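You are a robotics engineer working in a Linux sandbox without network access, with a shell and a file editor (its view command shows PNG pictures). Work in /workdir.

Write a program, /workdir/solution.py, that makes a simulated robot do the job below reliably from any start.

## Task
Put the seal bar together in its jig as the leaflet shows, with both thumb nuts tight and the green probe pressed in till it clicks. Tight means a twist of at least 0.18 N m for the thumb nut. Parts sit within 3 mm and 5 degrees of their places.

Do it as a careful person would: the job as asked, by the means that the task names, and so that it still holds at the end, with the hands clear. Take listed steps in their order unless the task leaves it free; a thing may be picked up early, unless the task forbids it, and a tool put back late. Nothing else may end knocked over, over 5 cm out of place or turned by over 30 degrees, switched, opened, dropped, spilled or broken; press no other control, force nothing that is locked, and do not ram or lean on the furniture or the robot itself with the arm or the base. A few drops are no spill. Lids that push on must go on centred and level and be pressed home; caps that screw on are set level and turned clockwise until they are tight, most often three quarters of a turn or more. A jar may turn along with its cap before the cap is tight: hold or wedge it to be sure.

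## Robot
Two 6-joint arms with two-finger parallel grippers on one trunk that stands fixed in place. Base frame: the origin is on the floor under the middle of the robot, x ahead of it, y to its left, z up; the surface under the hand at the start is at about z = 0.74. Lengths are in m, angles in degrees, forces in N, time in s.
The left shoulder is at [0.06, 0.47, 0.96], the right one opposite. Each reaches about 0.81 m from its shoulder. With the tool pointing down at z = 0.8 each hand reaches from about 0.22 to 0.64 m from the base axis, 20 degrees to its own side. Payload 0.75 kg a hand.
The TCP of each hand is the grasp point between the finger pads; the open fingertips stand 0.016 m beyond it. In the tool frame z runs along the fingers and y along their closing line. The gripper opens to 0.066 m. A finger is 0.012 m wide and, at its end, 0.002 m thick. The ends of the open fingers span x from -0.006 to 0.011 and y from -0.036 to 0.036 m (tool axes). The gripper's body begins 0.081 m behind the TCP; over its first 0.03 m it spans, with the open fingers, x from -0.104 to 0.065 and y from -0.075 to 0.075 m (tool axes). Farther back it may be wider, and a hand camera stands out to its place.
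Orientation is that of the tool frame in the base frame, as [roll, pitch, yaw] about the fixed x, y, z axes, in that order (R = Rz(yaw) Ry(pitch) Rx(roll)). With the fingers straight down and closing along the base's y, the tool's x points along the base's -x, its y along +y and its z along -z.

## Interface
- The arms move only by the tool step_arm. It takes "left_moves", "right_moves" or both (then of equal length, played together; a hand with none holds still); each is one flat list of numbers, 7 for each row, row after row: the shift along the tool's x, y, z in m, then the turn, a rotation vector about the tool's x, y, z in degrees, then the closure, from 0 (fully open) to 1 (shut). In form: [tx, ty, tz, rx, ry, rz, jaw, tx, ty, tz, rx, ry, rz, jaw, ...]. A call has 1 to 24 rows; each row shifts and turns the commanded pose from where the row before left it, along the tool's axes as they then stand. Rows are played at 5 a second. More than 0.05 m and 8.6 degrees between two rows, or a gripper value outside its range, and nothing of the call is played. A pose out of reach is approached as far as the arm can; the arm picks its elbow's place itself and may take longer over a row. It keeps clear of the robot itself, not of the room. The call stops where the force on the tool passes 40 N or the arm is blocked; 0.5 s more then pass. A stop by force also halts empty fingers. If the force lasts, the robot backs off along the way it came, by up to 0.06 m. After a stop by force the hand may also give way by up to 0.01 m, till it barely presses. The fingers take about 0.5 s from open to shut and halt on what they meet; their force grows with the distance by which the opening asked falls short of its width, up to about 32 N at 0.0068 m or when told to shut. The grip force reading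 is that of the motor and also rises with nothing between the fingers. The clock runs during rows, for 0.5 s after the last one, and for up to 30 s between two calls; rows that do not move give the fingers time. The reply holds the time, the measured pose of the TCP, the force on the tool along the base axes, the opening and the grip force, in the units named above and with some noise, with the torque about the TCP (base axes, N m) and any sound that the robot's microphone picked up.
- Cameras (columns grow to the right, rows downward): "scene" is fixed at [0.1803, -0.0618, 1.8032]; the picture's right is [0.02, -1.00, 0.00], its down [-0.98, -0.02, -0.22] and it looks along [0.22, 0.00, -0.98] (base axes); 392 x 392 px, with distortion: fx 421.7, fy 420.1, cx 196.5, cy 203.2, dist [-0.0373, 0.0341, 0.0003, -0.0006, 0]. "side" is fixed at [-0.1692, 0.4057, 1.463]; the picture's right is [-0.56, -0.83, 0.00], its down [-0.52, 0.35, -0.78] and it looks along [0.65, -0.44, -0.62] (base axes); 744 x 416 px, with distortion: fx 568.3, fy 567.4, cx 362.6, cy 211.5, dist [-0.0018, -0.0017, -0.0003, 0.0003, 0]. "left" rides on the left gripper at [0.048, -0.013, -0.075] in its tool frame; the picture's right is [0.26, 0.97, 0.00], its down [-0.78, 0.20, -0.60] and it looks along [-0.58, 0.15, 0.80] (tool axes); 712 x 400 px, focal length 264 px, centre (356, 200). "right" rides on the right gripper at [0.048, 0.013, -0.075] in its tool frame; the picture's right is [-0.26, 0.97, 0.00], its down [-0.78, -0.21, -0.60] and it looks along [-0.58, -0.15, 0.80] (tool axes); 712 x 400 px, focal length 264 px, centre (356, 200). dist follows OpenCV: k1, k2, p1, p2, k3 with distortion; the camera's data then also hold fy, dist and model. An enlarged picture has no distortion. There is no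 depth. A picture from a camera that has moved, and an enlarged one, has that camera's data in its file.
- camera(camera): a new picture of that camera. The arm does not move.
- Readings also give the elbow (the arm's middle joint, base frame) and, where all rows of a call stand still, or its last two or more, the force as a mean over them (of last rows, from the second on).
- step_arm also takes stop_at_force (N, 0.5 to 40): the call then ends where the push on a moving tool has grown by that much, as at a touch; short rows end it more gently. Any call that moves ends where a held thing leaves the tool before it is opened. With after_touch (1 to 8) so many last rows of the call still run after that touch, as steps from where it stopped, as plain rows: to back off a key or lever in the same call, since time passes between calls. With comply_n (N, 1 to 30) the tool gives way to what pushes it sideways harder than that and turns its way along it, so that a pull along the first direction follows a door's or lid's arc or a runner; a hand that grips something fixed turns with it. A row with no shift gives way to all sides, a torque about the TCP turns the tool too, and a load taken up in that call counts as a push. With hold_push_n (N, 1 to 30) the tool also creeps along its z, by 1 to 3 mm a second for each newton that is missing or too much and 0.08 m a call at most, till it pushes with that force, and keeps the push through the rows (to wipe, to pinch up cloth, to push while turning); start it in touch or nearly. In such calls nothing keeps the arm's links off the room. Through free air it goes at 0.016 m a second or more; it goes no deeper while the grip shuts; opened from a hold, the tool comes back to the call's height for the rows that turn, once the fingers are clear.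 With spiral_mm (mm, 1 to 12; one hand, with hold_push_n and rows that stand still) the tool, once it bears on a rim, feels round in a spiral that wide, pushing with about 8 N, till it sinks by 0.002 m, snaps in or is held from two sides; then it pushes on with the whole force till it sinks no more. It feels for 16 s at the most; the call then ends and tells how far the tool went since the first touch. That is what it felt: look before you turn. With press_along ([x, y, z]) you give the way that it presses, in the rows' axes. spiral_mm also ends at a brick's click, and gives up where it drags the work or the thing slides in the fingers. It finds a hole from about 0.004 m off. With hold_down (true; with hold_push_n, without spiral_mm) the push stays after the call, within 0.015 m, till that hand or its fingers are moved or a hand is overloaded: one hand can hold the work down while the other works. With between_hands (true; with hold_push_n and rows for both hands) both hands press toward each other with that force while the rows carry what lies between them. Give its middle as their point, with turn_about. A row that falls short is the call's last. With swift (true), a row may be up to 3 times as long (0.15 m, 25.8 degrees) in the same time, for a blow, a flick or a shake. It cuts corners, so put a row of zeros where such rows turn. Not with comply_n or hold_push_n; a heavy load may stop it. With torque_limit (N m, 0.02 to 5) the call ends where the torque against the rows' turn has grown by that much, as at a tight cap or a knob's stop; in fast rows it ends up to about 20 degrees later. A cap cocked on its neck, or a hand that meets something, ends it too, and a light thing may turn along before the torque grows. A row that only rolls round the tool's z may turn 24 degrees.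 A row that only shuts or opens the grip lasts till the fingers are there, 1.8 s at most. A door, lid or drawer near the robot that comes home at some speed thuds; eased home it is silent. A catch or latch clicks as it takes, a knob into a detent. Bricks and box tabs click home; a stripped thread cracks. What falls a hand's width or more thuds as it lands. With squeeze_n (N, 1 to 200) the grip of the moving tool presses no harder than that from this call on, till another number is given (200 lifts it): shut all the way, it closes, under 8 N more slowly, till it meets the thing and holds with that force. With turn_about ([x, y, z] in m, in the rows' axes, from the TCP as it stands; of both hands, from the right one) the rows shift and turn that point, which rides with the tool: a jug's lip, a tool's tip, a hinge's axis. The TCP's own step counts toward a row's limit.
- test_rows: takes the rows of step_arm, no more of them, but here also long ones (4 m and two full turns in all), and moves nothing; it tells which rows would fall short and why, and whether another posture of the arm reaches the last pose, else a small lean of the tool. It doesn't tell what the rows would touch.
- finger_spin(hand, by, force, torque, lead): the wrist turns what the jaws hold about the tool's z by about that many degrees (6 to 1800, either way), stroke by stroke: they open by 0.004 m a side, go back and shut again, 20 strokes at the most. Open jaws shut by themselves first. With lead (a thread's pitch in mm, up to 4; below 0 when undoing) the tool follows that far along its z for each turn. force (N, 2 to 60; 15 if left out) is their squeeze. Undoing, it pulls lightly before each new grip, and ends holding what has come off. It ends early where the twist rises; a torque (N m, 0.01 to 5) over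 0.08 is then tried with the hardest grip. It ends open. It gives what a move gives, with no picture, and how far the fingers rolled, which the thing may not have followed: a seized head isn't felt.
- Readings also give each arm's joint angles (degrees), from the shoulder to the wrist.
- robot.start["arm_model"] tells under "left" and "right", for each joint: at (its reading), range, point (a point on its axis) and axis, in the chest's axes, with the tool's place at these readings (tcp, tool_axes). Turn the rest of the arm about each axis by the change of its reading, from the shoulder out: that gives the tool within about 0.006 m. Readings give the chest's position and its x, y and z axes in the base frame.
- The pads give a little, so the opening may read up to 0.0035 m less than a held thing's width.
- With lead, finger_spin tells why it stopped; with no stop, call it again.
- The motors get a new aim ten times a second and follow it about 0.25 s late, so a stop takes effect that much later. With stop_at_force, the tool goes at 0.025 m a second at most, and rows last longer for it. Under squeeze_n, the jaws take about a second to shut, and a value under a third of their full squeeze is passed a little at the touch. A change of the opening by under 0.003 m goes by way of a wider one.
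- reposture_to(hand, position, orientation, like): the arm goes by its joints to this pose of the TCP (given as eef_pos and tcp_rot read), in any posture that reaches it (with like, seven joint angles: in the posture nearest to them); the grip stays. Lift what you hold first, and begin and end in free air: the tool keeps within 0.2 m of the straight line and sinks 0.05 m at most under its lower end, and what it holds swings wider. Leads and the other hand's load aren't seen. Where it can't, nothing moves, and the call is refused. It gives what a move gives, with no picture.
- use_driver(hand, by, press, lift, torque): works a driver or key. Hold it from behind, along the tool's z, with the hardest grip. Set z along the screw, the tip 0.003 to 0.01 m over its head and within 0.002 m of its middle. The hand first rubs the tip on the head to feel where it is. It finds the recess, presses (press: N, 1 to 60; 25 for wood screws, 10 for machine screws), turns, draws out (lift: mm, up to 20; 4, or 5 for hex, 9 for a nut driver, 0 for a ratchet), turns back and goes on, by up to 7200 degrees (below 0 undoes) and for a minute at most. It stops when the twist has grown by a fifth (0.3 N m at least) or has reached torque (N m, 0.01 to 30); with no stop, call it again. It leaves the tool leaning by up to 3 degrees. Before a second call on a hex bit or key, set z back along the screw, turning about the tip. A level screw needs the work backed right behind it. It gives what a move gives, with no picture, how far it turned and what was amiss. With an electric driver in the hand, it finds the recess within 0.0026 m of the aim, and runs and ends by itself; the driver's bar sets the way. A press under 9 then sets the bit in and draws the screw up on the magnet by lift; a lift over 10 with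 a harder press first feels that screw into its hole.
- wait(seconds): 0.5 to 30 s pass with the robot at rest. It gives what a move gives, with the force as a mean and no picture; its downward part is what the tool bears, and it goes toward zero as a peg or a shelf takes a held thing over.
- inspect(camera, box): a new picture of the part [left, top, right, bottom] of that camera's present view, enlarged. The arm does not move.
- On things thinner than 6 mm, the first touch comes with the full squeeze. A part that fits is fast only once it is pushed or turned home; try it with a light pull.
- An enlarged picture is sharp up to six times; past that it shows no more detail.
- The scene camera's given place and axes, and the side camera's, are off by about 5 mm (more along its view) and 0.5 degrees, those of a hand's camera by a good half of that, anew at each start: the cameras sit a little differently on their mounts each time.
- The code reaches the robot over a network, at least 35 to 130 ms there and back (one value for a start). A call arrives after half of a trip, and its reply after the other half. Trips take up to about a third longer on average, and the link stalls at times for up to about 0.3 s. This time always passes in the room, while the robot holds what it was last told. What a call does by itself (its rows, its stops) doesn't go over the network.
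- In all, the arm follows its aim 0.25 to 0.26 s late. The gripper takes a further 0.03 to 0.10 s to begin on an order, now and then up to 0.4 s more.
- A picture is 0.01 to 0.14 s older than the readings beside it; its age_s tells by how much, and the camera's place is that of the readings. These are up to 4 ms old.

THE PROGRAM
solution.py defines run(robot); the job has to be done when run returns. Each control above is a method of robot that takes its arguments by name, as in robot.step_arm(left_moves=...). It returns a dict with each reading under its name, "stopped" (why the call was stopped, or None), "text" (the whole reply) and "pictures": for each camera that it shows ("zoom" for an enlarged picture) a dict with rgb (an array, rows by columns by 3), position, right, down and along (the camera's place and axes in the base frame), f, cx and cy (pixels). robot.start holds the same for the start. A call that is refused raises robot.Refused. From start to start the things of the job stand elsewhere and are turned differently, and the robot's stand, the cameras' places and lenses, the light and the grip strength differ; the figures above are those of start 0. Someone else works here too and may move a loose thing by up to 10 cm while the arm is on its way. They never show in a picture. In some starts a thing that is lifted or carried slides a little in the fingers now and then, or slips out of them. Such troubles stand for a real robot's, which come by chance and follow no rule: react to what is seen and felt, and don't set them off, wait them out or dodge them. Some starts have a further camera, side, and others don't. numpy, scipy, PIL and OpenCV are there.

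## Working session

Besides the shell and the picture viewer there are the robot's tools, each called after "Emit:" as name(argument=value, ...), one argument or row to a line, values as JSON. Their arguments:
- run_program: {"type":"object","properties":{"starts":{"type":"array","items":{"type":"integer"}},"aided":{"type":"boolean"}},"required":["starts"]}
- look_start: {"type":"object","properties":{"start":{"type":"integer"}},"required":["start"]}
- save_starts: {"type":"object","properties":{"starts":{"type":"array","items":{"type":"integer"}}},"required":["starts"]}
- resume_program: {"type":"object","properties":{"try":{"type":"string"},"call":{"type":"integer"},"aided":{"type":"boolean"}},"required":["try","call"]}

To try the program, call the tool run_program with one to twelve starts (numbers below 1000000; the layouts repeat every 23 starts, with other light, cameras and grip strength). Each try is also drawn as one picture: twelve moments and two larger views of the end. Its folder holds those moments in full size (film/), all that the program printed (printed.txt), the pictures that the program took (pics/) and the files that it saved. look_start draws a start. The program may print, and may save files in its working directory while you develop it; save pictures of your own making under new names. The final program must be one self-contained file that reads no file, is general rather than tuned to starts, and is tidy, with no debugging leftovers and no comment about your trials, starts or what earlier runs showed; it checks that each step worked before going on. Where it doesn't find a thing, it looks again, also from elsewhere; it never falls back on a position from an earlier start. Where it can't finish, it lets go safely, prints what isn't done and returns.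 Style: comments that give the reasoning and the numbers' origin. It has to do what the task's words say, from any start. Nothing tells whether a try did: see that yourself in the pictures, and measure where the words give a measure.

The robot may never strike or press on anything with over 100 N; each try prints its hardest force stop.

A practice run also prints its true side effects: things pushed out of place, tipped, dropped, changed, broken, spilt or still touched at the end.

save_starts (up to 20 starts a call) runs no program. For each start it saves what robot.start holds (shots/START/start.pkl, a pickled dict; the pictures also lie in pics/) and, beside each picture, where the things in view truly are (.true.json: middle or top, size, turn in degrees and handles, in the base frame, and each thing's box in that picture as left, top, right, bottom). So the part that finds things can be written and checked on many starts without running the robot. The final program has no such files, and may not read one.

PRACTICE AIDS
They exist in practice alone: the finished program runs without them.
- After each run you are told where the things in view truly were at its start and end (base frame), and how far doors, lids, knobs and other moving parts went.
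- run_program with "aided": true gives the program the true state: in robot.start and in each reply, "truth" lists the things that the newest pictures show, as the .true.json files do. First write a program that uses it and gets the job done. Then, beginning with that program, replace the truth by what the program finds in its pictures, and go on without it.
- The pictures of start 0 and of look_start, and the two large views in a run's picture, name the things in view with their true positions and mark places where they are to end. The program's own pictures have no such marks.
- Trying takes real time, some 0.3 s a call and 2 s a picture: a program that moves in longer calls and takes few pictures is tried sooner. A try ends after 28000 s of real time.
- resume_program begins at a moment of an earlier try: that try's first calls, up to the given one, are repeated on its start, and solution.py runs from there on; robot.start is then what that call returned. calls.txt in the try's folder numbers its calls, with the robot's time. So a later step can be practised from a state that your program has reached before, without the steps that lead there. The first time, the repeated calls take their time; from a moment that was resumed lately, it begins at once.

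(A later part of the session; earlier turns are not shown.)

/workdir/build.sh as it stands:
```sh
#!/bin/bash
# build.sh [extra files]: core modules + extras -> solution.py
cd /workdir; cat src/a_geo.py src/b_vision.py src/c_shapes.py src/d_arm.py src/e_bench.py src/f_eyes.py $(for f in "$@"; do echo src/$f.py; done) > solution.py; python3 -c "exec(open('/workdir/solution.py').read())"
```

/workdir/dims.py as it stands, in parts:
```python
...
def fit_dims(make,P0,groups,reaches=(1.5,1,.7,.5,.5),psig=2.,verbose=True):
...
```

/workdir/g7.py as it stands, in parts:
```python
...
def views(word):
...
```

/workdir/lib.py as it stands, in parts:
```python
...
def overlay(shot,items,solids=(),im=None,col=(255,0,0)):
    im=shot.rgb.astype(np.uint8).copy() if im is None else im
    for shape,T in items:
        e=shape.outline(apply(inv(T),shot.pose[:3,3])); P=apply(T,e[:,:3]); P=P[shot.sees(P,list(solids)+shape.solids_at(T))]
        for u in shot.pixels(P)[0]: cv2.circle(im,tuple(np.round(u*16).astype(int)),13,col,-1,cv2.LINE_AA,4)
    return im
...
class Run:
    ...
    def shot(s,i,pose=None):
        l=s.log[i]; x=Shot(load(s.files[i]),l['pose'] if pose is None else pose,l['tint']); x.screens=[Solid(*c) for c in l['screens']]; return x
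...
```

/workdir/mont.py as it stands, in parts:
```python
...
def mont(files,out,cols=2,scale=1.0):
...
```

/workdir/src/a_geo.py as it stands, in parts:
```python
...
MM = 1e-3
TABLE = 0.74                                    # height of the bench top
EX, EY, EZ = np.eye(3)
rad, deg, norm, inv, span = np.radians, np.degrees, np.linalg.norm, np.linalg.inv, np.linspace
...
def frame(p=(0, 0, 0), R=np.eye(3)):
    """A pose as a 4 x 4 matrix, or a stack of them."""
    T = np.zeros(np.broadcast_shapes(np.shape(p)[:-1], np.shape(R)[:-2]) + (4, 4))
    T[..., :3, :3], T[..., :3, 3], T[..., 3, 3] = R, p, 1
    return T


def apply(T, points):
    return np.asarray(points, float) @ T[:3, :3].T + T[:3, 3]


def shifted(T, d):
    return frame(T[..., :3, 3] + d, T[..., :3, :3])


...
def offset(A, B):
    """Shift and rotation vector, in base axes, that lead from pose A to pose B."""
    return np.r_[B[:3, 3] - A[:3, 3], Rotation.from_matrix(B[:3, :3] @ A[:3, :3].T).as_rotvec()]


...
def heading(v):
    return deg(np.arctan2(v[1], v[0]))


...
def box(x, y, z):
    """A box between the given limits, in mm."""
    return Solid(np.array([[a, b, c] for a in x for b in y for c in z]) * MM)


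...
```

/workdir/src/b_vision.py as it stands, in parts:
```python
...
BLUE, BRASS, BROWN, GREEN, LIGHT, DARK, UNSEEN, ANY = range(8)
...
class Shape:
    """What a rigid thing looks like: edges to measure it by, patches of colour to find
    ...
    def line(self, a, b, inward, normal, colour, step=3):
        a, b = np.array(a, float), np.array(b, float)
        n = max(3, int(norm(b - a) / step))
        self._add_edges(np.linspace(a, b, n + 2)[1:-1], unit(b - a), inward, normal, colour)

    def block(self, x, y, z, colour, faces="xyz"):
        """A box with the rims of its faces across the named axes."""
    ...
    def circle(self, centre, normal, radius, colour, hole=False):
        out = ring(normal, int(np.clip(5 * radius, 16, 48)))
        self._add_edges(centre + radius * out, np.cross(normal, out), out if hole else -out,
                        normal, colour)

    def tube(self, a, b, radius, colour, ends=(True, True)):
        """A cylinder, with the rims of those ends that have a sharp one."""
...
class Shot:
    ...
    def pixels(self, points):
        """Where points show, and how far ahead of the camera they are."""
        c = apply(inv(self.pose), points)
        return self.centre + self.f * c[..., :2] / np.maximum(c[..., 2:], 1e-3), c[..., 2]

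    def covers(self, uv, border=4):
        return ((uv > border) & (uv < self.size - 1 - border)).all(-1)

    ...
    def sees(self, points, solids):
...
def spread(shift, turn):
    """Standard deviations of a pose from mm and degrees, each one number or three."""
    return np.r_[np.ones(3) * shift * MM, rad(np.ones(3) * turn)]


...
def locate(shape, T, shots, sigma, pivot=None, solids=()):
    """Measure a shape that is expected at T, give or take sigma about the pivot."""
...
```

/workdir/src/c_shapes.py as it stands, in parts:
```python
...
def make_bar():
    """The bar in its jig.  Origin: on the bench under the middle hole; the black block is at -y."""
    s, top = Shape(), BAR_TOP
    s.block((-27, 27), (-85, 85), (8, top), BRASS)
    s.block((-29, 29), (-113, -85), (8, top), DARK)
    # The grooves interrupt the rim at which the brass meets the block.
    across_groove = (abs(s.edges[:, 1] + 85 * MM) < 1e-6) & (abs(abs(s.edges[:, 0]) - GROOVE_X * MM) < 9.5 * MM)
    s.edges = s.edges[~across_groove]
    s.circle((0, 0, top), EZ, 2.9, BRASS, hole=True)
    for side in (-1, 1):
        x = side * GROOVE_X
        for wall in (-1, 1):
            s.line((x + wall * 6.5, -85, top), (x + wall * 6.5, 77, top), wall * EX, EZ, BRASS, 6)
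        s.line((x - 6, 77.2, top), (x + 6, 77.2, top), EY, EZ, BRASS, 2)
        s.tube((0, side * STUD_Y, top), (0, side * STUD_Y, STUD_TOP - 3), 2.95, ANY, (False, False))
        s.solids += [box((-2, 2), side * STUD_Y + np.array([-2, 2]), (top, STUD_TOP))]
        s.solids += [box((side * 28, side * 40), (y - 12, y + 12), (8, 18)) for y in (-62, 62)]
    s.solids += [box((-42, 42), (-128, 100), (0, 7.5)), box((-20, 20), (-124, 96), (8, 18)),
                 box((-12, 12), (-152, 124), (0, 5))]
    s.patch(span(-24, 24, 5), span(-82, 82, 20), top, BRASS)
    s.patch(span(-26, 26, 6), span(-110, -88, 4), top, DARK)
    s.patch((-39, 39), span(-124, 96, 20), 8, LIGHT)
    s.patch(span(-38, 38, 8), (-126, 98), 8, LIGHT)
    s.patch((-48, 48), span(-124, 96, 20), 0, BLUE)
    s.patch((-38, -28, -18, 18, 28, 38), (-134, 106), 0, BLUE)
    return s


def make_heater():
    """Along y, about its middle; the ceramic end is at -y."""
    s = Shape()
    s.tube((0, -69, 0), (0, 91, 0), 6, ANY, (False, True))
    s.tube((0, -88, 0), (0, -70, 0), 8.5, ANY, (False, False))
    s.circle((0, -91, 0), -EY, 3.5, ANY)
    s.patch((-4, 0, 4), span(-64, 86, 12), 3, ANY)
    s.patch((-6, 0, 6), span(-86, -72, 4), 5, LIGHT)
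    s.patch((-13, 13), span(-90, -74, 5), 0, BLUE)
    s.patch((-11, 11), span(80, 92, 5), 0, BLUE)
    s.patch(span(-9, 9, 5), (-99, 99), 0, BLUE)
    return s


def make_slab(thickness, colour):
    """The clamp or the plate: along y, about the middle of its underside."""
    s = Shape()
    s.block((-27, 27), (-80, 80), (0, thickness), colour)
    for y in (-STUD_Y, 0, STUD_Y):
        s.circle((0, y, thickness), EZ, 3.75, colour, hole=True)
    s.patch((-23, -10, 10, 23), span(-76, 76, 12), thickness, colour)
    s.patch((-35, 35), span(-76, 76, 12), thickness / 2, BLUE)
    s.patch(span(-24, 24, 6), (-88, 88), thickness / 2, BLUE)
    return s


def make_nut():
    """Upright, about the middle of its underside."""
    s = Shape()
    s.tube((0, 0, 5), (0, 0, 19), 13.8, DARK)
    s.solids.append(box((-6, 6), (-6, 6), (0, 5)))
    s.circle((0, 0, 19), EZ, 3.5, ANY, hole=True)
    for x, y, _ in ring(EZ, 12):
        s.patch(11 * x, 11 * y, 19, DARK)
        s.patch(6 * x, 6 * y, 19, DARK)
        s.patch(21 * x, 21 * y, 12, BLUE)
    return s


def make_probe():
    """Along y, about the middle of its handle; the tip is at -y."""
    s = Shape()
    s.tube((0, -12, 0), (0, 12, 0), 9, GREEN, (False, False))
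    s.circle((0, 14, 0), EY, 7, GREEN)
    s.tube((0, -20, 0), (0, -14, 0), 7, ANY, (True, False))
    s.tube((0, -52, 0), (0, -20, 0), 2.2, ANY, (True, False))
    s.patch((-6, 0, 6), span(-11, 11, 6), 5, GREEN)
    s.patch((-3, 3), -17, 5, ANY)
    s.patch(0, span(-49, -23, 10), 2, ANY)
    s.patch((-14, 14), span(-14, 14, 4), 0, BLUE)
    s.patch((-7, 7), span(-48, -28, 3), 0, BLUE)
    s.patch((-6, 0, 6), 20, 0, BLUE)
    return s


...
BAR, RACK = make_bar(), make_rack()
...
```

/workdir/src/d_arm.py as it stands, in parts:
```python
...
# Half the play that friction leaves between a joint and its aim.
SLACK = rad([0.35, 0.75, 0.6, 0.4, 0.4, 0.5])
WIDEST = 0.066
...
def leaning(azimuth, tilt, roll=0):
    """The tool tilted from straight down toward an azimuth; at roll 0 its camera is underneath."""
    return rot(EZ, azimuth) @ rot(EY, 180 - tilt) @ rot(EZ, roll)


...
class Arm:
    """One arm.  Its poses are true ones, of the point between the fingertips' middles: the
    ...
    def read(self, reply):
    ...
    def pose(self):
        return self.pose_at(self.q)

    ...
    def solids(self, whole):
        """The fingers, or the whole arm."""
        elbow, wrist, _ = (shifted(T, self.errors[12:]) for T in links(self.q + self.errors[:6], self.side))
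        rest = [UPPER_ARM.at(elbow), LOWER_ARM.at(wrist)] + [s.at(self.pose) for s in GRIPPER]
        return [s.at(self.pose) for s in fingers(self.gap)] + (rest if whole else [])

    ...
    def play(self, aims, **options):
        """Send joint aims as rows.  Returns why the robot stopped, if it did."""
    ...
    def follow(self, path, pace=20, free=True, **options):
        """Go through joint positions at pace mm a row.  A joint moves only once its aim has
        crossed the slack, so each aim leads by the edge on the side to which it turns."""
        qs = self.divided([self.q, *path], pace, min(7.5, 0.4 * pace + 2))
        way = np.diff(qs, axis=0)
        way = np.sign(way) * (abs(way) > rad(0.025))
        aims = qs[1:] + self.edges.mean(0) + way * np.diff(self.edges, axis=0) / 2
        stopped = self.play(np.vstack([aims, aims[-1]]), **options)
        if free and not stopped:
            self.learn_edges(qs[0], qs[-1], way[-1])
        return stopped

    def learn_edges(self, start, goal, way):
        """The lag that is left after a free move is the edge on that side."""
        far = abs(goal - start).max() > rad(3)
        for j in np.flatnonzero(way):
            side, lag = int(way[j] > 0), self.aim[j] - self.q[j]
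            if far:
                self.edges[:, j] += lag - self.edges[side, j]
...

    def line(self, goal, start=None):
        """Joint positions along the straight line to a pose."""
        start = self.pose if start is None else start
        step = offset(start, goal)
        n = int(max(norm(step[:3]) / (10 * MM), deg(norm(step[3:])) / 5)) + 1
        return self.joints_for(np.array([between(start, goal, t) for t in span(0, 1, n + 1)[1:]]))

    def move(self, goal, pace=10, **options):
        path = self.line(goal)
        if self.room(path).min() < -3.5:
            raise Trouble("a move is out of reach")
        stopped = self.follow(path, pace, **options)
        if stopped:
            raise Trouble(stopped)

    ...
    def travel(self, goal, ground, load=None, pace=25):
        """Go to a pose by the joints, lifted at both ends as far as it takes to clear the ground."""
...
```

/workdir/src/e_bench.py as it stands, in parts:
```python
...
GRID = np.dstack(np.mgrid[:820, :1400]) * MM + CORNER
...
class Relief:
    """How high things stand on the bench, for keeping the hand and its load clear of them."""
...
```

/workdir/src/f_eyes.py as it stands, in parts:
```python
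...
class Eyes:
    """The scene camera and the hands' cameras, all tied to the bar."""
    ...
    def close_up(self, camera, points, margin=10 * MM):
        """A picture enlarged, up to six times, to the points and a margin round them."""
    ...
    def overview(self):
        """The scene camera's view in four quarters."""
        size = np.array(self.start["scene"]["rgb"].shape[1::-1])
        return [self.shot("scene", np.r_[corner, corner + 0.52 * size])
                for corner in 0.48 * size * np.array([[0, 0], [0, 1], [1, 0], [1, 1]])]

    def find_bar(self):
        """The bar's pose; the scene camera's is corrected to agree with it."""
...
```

View /workdir/v/a.png

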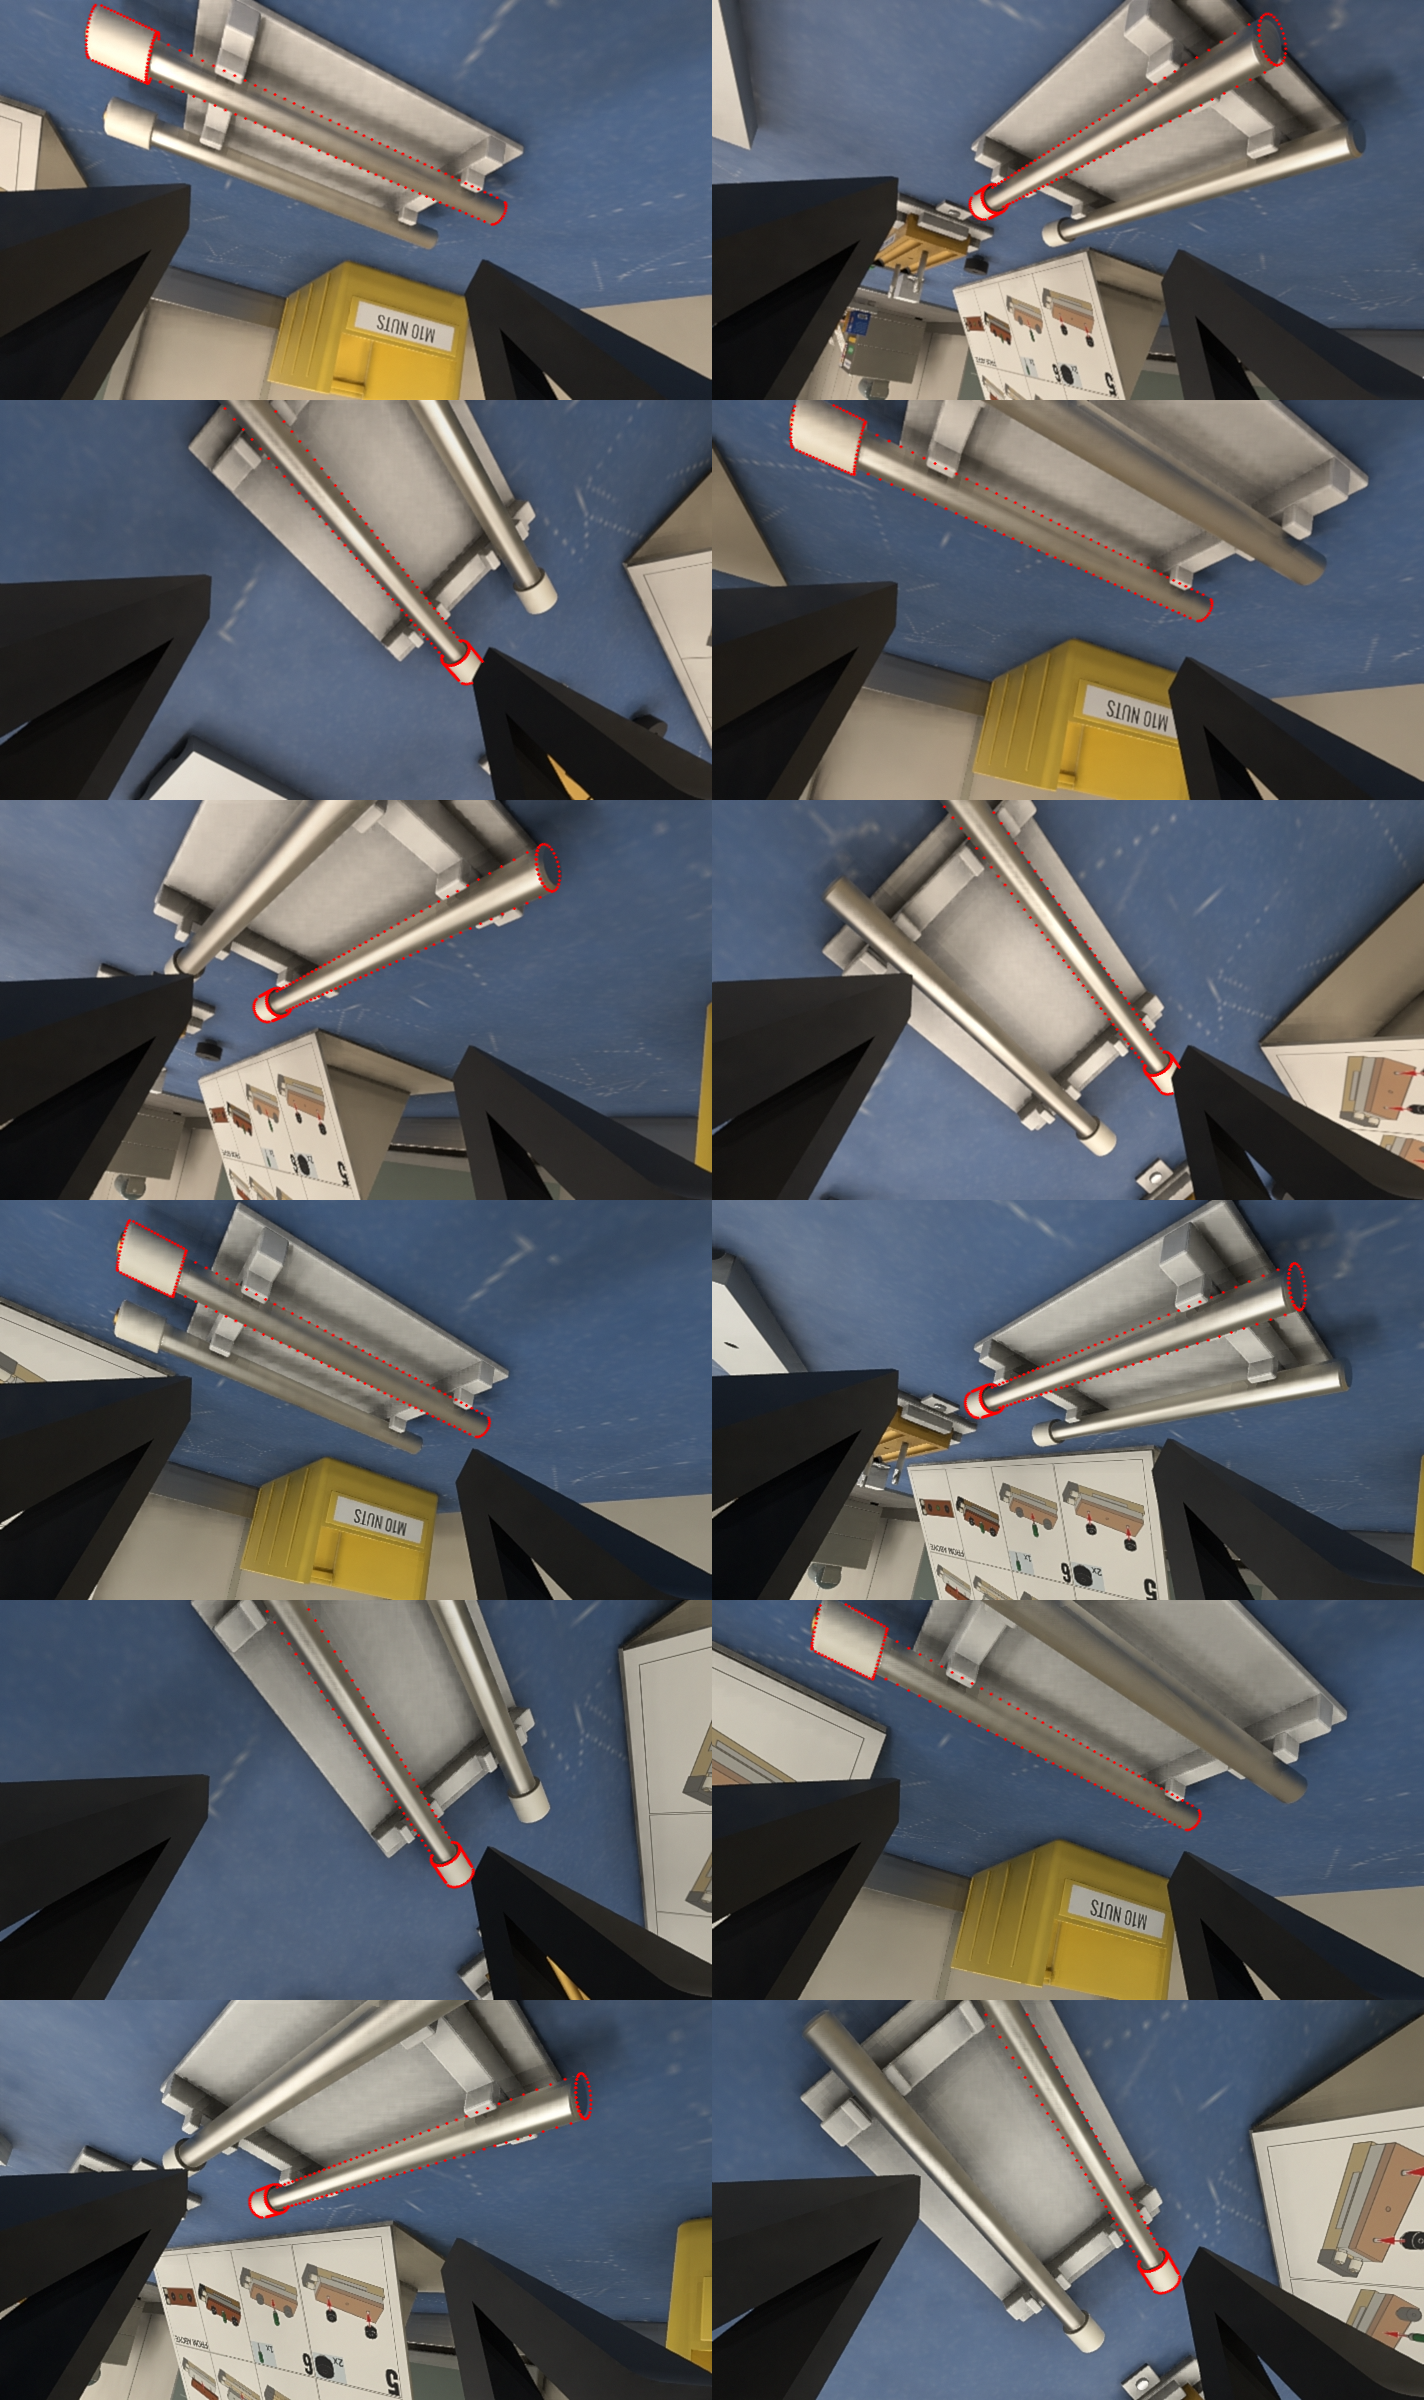

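```bash
cd /workdir; cat > g8.py <<'E'
exec(open('g7.py').read().split("w=sys.argv[1]")[0])
def heater(P,_):
    s=Shape()
    s.tube((0,-71,0),(0,P['e'],0),P['r'],ANY,(False,True))
    s.tube((0,P['c0'],0),(0,-71,0),8.5,LIGHT,(True,True))
    s.patches=make_heater().patches
    return s
P=dict(e=89,r=6.25,c0=-90)
G=[]
for sh,c,t,d,i in views('heater'):
    f=locate(heater(P,0),frame(c),[sh],spread(3,1)); print(d,i,f.found,round(f.share,2),(offset(frame(c),f.pose)*[1e3,1e3,1e3,57,57,57]).round(1),f.pose[2,3].round(4))
    G.append(dict(shots=[(sh,0)],T=f.pose,sigma=spread(3,1.5)))
P,T=fit_dims(heater,P,G,(3,2,1.5,1,1,.7,.5))
print([t[2,3].round(4) for t in T])
ims=[]
for g,t in list(zip(G,T))[:8]:
    sh=g['shots'][0][0]; im=overlay(sh,[(heater(P,0),t)])
    for y in(-.08,.088):
        u=sh.pixels(apply(t,[[0,y,0]]))[0][0]; ims.append(cv2.resize(cv2.getRectSubPix(im,(110,110),tuple(u)),None,fx=3,fy=3,interpolation=cv2.INTER_CUBIC))
mont(ims,'v/a.png',4,1)
E
python3 g8.py
```

```text
008_start0 17 155 0.79 [ 3.2  0.5  2.1 -0.  -0.   0.4] 0.7621
008_start0 18 143 0.64 [ 4.5  2.   2.4 -0.4 -0.  -0.1] 0.7624
008_start0 19 120 0.72 [ 3.8 -1.8 -0.6  0.2 -0.   0.3] 0.7594
008_start0 20 126 0.82 [ 3.7  0.1  2.   0.2 -0.   0.8] 0.762
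008_start0 21 142 0.63 [ 4.4  0.1  2.7 -0.1  0.   0.2] 0.7627
008_start0 22 115 0.71 [ 3.7 -2.2 -0.4  0.4 -0.   0.3] 0.7596
008_start1 16 145 0.87 [ 1.4  1.5  1.   0.4 -0.   1.4] 0.761
008_start1 17 131 0.58 [ 0.9  1.7  2.5 -0.3 -0.   0.3] 0.7625
008_start1 18 123 0.71 [ 0.5 -2.1 -1.4  0.5 -0.   0.7] 0.7586
008_start1 19 132 0.84 [ 0.6  1.1  1.5  0.  -0.   0.7] 0.7615
008_start1 20 133 0.58 [ 0.7  1.7  3.  -0.2  0.   0.4] 0.763
008_start1 21 132 0.76 [ 0.1 -2.  -0.3  1.   0.   0.8] 0.7597
008_start16 17 143 0.86 [2.4 0.6 1.4 0.4 0.  0.7] 0.7614
008_start16 18 139 0.61 [ 2.4  3.4  3.  -0.1 -0.  -0.1] 0.763
008_start16 19 112 0.75 [ 2.3 -1.  -0.9  0.3  0.   0.1] 0.7591
008_start16 20 136 0.81 [ 2.3  0.5  1.4  0.4 -0.   0.6] 0.7614
008_start16 21 136 0.6 [1.6 3.3 3.6 0.3 0.  0.3] 0.7636
008_start16 22 110 0.71 [ 1.9 -1.1  0.1  0.7  0.   0.3] 0.7601
3 inl 2344 / 3340 e=90.19(0.39) r=6.28(0.01) c0=-89.70(0.05)
2 inl 2377 / 3341 e=90.05(0.42) r=6.25(0.02) c0=-89.69(0.05)
1.5 inl 2370 / 3339 e=89.89(0.43) r=6.23(0.02) c0=-89.68(0.05)
1 inl 2357 / 3338 e=89.80(0.45) r=6.22(0.02) c0=-89.66(0.06)
1 inl 2356 / 3338 e=89.81(0.44) r=6.22(0.02) c0=-89.65(0.06)
0.7 inl 2356 / 3338 e=89.82(0.44) r=6.22(0.02) c0=-89.66(0.06)
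0.5 inl 2361 / 3338 e=89.82(0.44) r=6.22(0.02) c0=-89.65(0.06)
[np.float64(0.7618), np.float64(0.7625), np.float64(0.7594), np.float64(0.7621), np.float64(0.7627), np.float64(0.7599), np.float64(0.7611), np.float64(0.7626), np.float64(0.7589), np.float64(0.7616), np.float64(0.7632), np.float64(0.7601), np.float64(0.7617), np.float64(0.763), np.float64(0.7594), np.float64(0.7618), np.float64(0.7636), np.float64(0.7607)]
```

View /workdir/v/a.png

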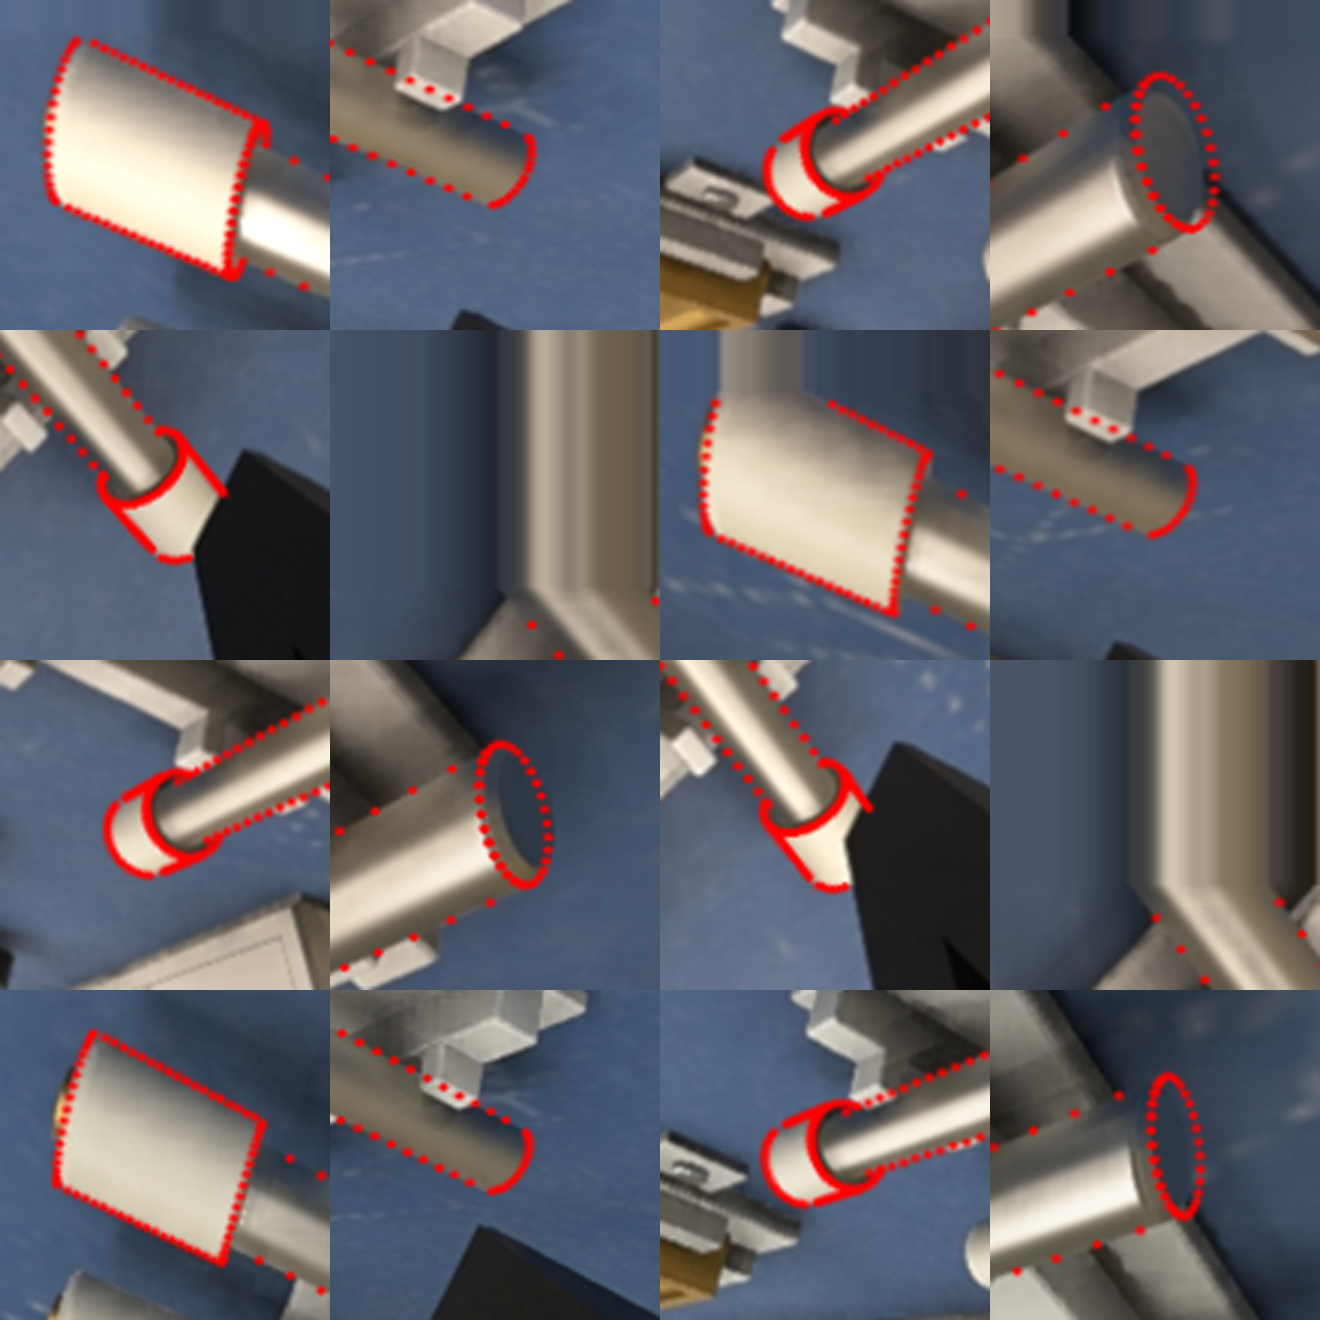

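```bash
cd /workdir; cat > g9.py <<'E'
from dims import *
def bar(P,_):
    s=make_bar(); top=28
    for side in(-1,1):
        x=side*16
        s.line((x-8,P['e'],top),(x+8,P['e'],top),-EY,EZ,ANY,1)
        for w in(-1,1): s.line((x+w*P['w'],-105,top),(x+w*P['w'],-87,top),w*EX,EZ,ANY,1)
    return s
G=[];ims=[]
for d in('008_start0','008_start1','008_start16'):
    r=Run(d)
    for i,l in enumerate(r.log):
        for f in l['fits']:
            if l['camera']=='scene': continue
            s=r.shot(i,f['pose']); g=locate(BAR,f['T'],[s],spread(8,3),f['pivot'])
            u,z=s.pixels(apply(g.pose,[[0,-.1,.028]]))
            if s.covers(u,40)[0] and s.f/z[0]>2200 and s.sees(apply(g.pose,[[0,-.1,.029]]),[])[0]: G.append(dict(shots=[(s,0)],T=g.pose,sigma=spread(1,.5)))
print(len(G))
P,T=fit_dims(bar,dict(e=-107,w=9),G[:14],(2,1.5,1,.7))
for g,t in list(zip(G,T))[:9]:
    sh=g['shots'][0][0]; im=overlay(sh,[(bar(P,0),t)])
    u=sh.pixels(apply(t,[[0,-.099,.028]]))[0][0]; ims.append(cv2.resize(cv2.getRectSubPix(cv2.convertScaleAbs(im,alpha=2),(200,200),tuple(u)),None,fx=2,fy=2,interpolation=cv2.INTER_CUBIC))
mont(ims,'v/a.png',3,1)
E
python3 g9.py
```

```text
6
2 inl 3030 / 4020 e=-106.79(0.03) w=9.06(0.02)
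1.5 inl 3031 / 4021 e=-106.80(0.03) w=9.07(0.02)
1 inl 3023 / 4021 e=-106.82(0.03) w=9.08(0.02)
0.7 inl 3019 / 4021 e=-106.82(0.03) w=9.08(0.02)
```

View /workdir/v/a.png

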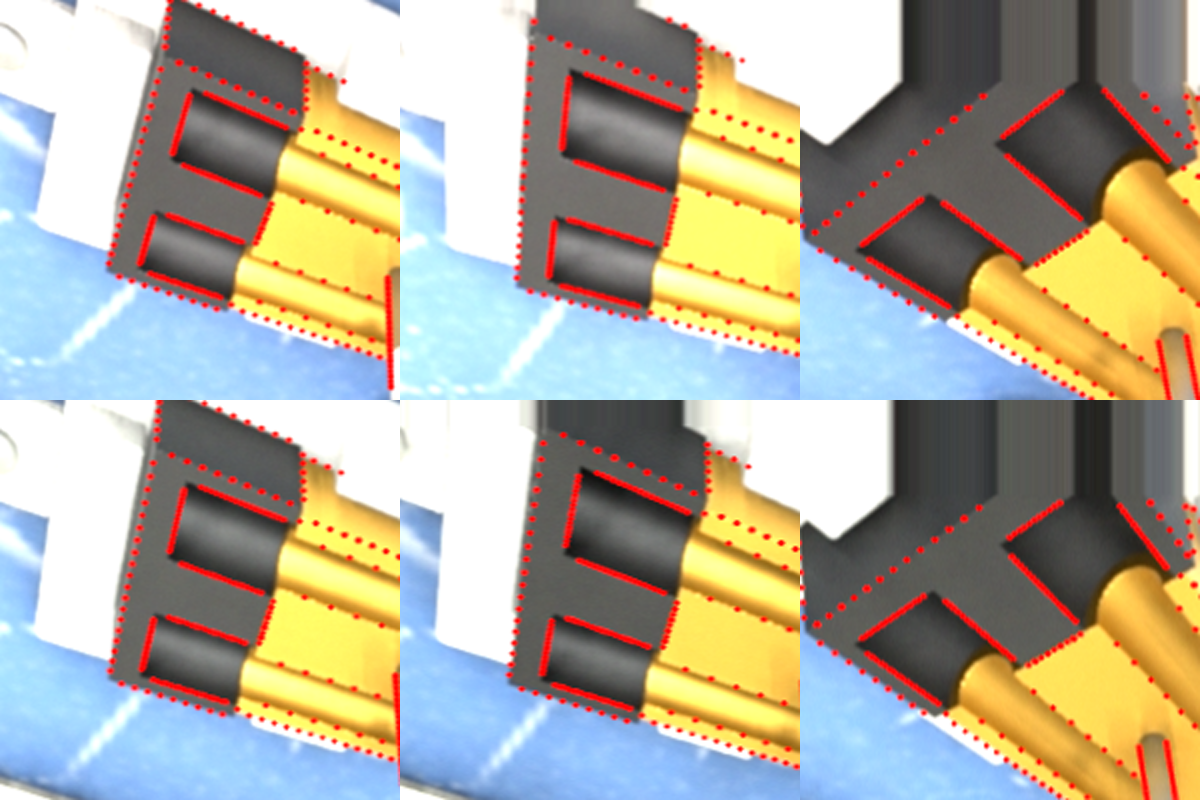

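```bash
cd /workdir; python3 - <<'E'
s=open('src/c_shapes.py').read()
s=s.replace('''        s.line((x - 6, 77.2, top), (x + 6, 77.2, top), EY, EZ, BRASS, 2)
''','''            s.line((x + wall * 9.05, -106, top), (x + wall * 9.05, -86, top), wall * EX, EZ, ANY)
        s.line((x - 6, 77.2, top), (x + 6, 77.2, top), EY, EZ, BRASS, 2)
        s.line((x - 8, -106.8, top), (x + 8, -106.8, top), -EY, EZ, ANY, 2)
''')
s=s.replace('''    s.tube((0, -69, 0), (0, 91, 0), 6, ANY, (False, True))
    s.tube((0, -88, 0), (0, -70, 0), 8.5, ANY, (False, False))
    s.circle((0, -91, 0), -EY, 3.5, ANY)
''','''    s.tube((0, -71, 0), (0, 90, 0), 6.25, ANY, (False, True))
    s.tube((0, -90, 0), (0, -71.3, 0), 8.5, LIGHT)
''')
s=s.replace("s.circle((0, y, thickness), EZ, 3.75, colour, hole=True)","s.circle((0, y, thickness), EZ, 3.55, colour, hole=True)")
s=s.replace("s.block((-27, 27), (-80, 80), (0, thickness), colour)","s.block((-27, 27), (-80, 80), (0.7, thickness), BROWN if colour == BROWN else ANY)")
s=s.replace("s.tube((0, 0, 5), (0, 0, 19), 13.8, DARK)\n    s.solids.append(box((-6, 6), (-6, 6), (0, 5)))\n    s.circle((0, 0, 19), EZ, 3.5, ANY, hole=True)",
 "s.tube((0, 0, 6.4), (0, 0, 19), 13.8, DARK)\n    s.tube((0, 0, 0), (0, 0, 6.4), 7.4, ANY, (True, False))\n    s.circle((0, 0, 19), EZ, 3.45, ANY, hole=True)")
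s=s.replace('''    s.tube((0, -12, 0), (0, 12, 0), 9, GREEN, (False, False))
    s.circle((0, 14, 0), EY, 7, GREEN)
    s.tube((0, -20, 0), (0, -14, 0), 7, ANY, (True, False))
    s.tube((0, -52, 0), (0, -20, 0), 2.2, ANY, (True, False))
''','''    s.tube((0, -13, 0), (0, 11, 0), 9, GREEN, (True, False))
    s.tube((0, 11, 0), (0, 14, 0), 6.5, GREEN, (False, True))
    s.tube((0, -19, 0), (0, -13, 0), 8, ANY, (True, False))
    s.tube((0, -50, 0), (0, -19, 0), 2.5, ANY, (False, False))
    s.tube((0, -52, 0), (0, -50, 0), 1.3, ANY, (True, False))
''')
open('src/c_shapes.py','w').write(s)
s=open('src/d_arm.py').read()
s=s.replace("SLACK = rad([0.35, 0.75, 0.6, 0.4, 0.4, 0.5])","SLACK = rad([0.3, 0.75, 0.38, 0.1, 0.08, 0.2])")
i=s.index("        way = np.diff(qs, axis=0)"); j=s.index("    def line(self")
s=s[:i]+'''        way = np.diff(qs, axis=0)
        way = np.sign(way) * (abs(way) > rad(0.04))
        aims = qs[1:] + self.edges.mean(0) + way * np.diff(self.edges, axis=0) / 2
        stopped = self.play(np.vstack([aims, aims[-1]]), **options)
        if free and not stopped:
            # What a free move falls short by tells where the edge is; but the joints also
            # stick and slip by chance, so only a part of it is believed.
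            short = (qs[-1] - self.q) * (0.8 if abs(qs[-1] - qs[0]).max() > rad(3) else 0.5)
            middle = self.edges.mean(0) + 0.8 * short
            half = np.clip(np.diff(self.edges, axis=0)[0] / 2 + 0.2 * way[-1] * short, 0.6 * SLACK, 1.5 * SLACK)
            self.edges = np.array([middle - half, middle + half])
        return stopped

'''+s[j:]
open('src/d_arm.py','w').write(s)
E
cat > src/x6.py <<'E'
def run(robot):
    arms = {n: Arm(robot, n) for n in ('left', 'right')}
    eyes = Eyes(robot, arms)
    flat = Relief(np.full(GRID.shape[:2], TABLE + .1, np.float32))
    park = lambda a, g: a.travel(frame((.27, -.47 * a.side, 1.03), leaning(0, 0)), g, pace=35)
    for a in arms.values(): park(a, flat)
    bar = eyes.find_bar(); print('bar', bar[:3, 3], heading(bar[:3, 0]))
    shots = eyes.overview()
    print('truth', robot.start['truth'])
    for t in robot.start['truth']:
        if 'bar' in t['name'] : continue
        p = np.array(t['centre']); s = eyes.close_up('scene', p[None], max(t['size']) * .5 + .02); print('view', t['name'], s.index, t)
    a = arms['left']
    g = frame((.5, .1, .86), leaning(-50, 35)); a.travel(g, flat)
    for k, d in enumerate(np.array([[0, 0, 0], [5, 0, 0], [0, 0, -8], [0, -3, 0]]) * MM):
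        g = shifted(g, d); ms = []
        for i in range(6):
            a.move(g); o = offset(a.pose, g); ms.append((o[:3] * 1e3).round(1).tolist())
            if norm(o[:2]) < .4e-3: break
        print('servo', ms)
    for k in range(3):
        a.play([a.aim] * 5); print('rest', (offset(a.pose, g)[:3] * 1e3).round(1))
E
./build.sh x6 dbg
```

```text
(no output)
```

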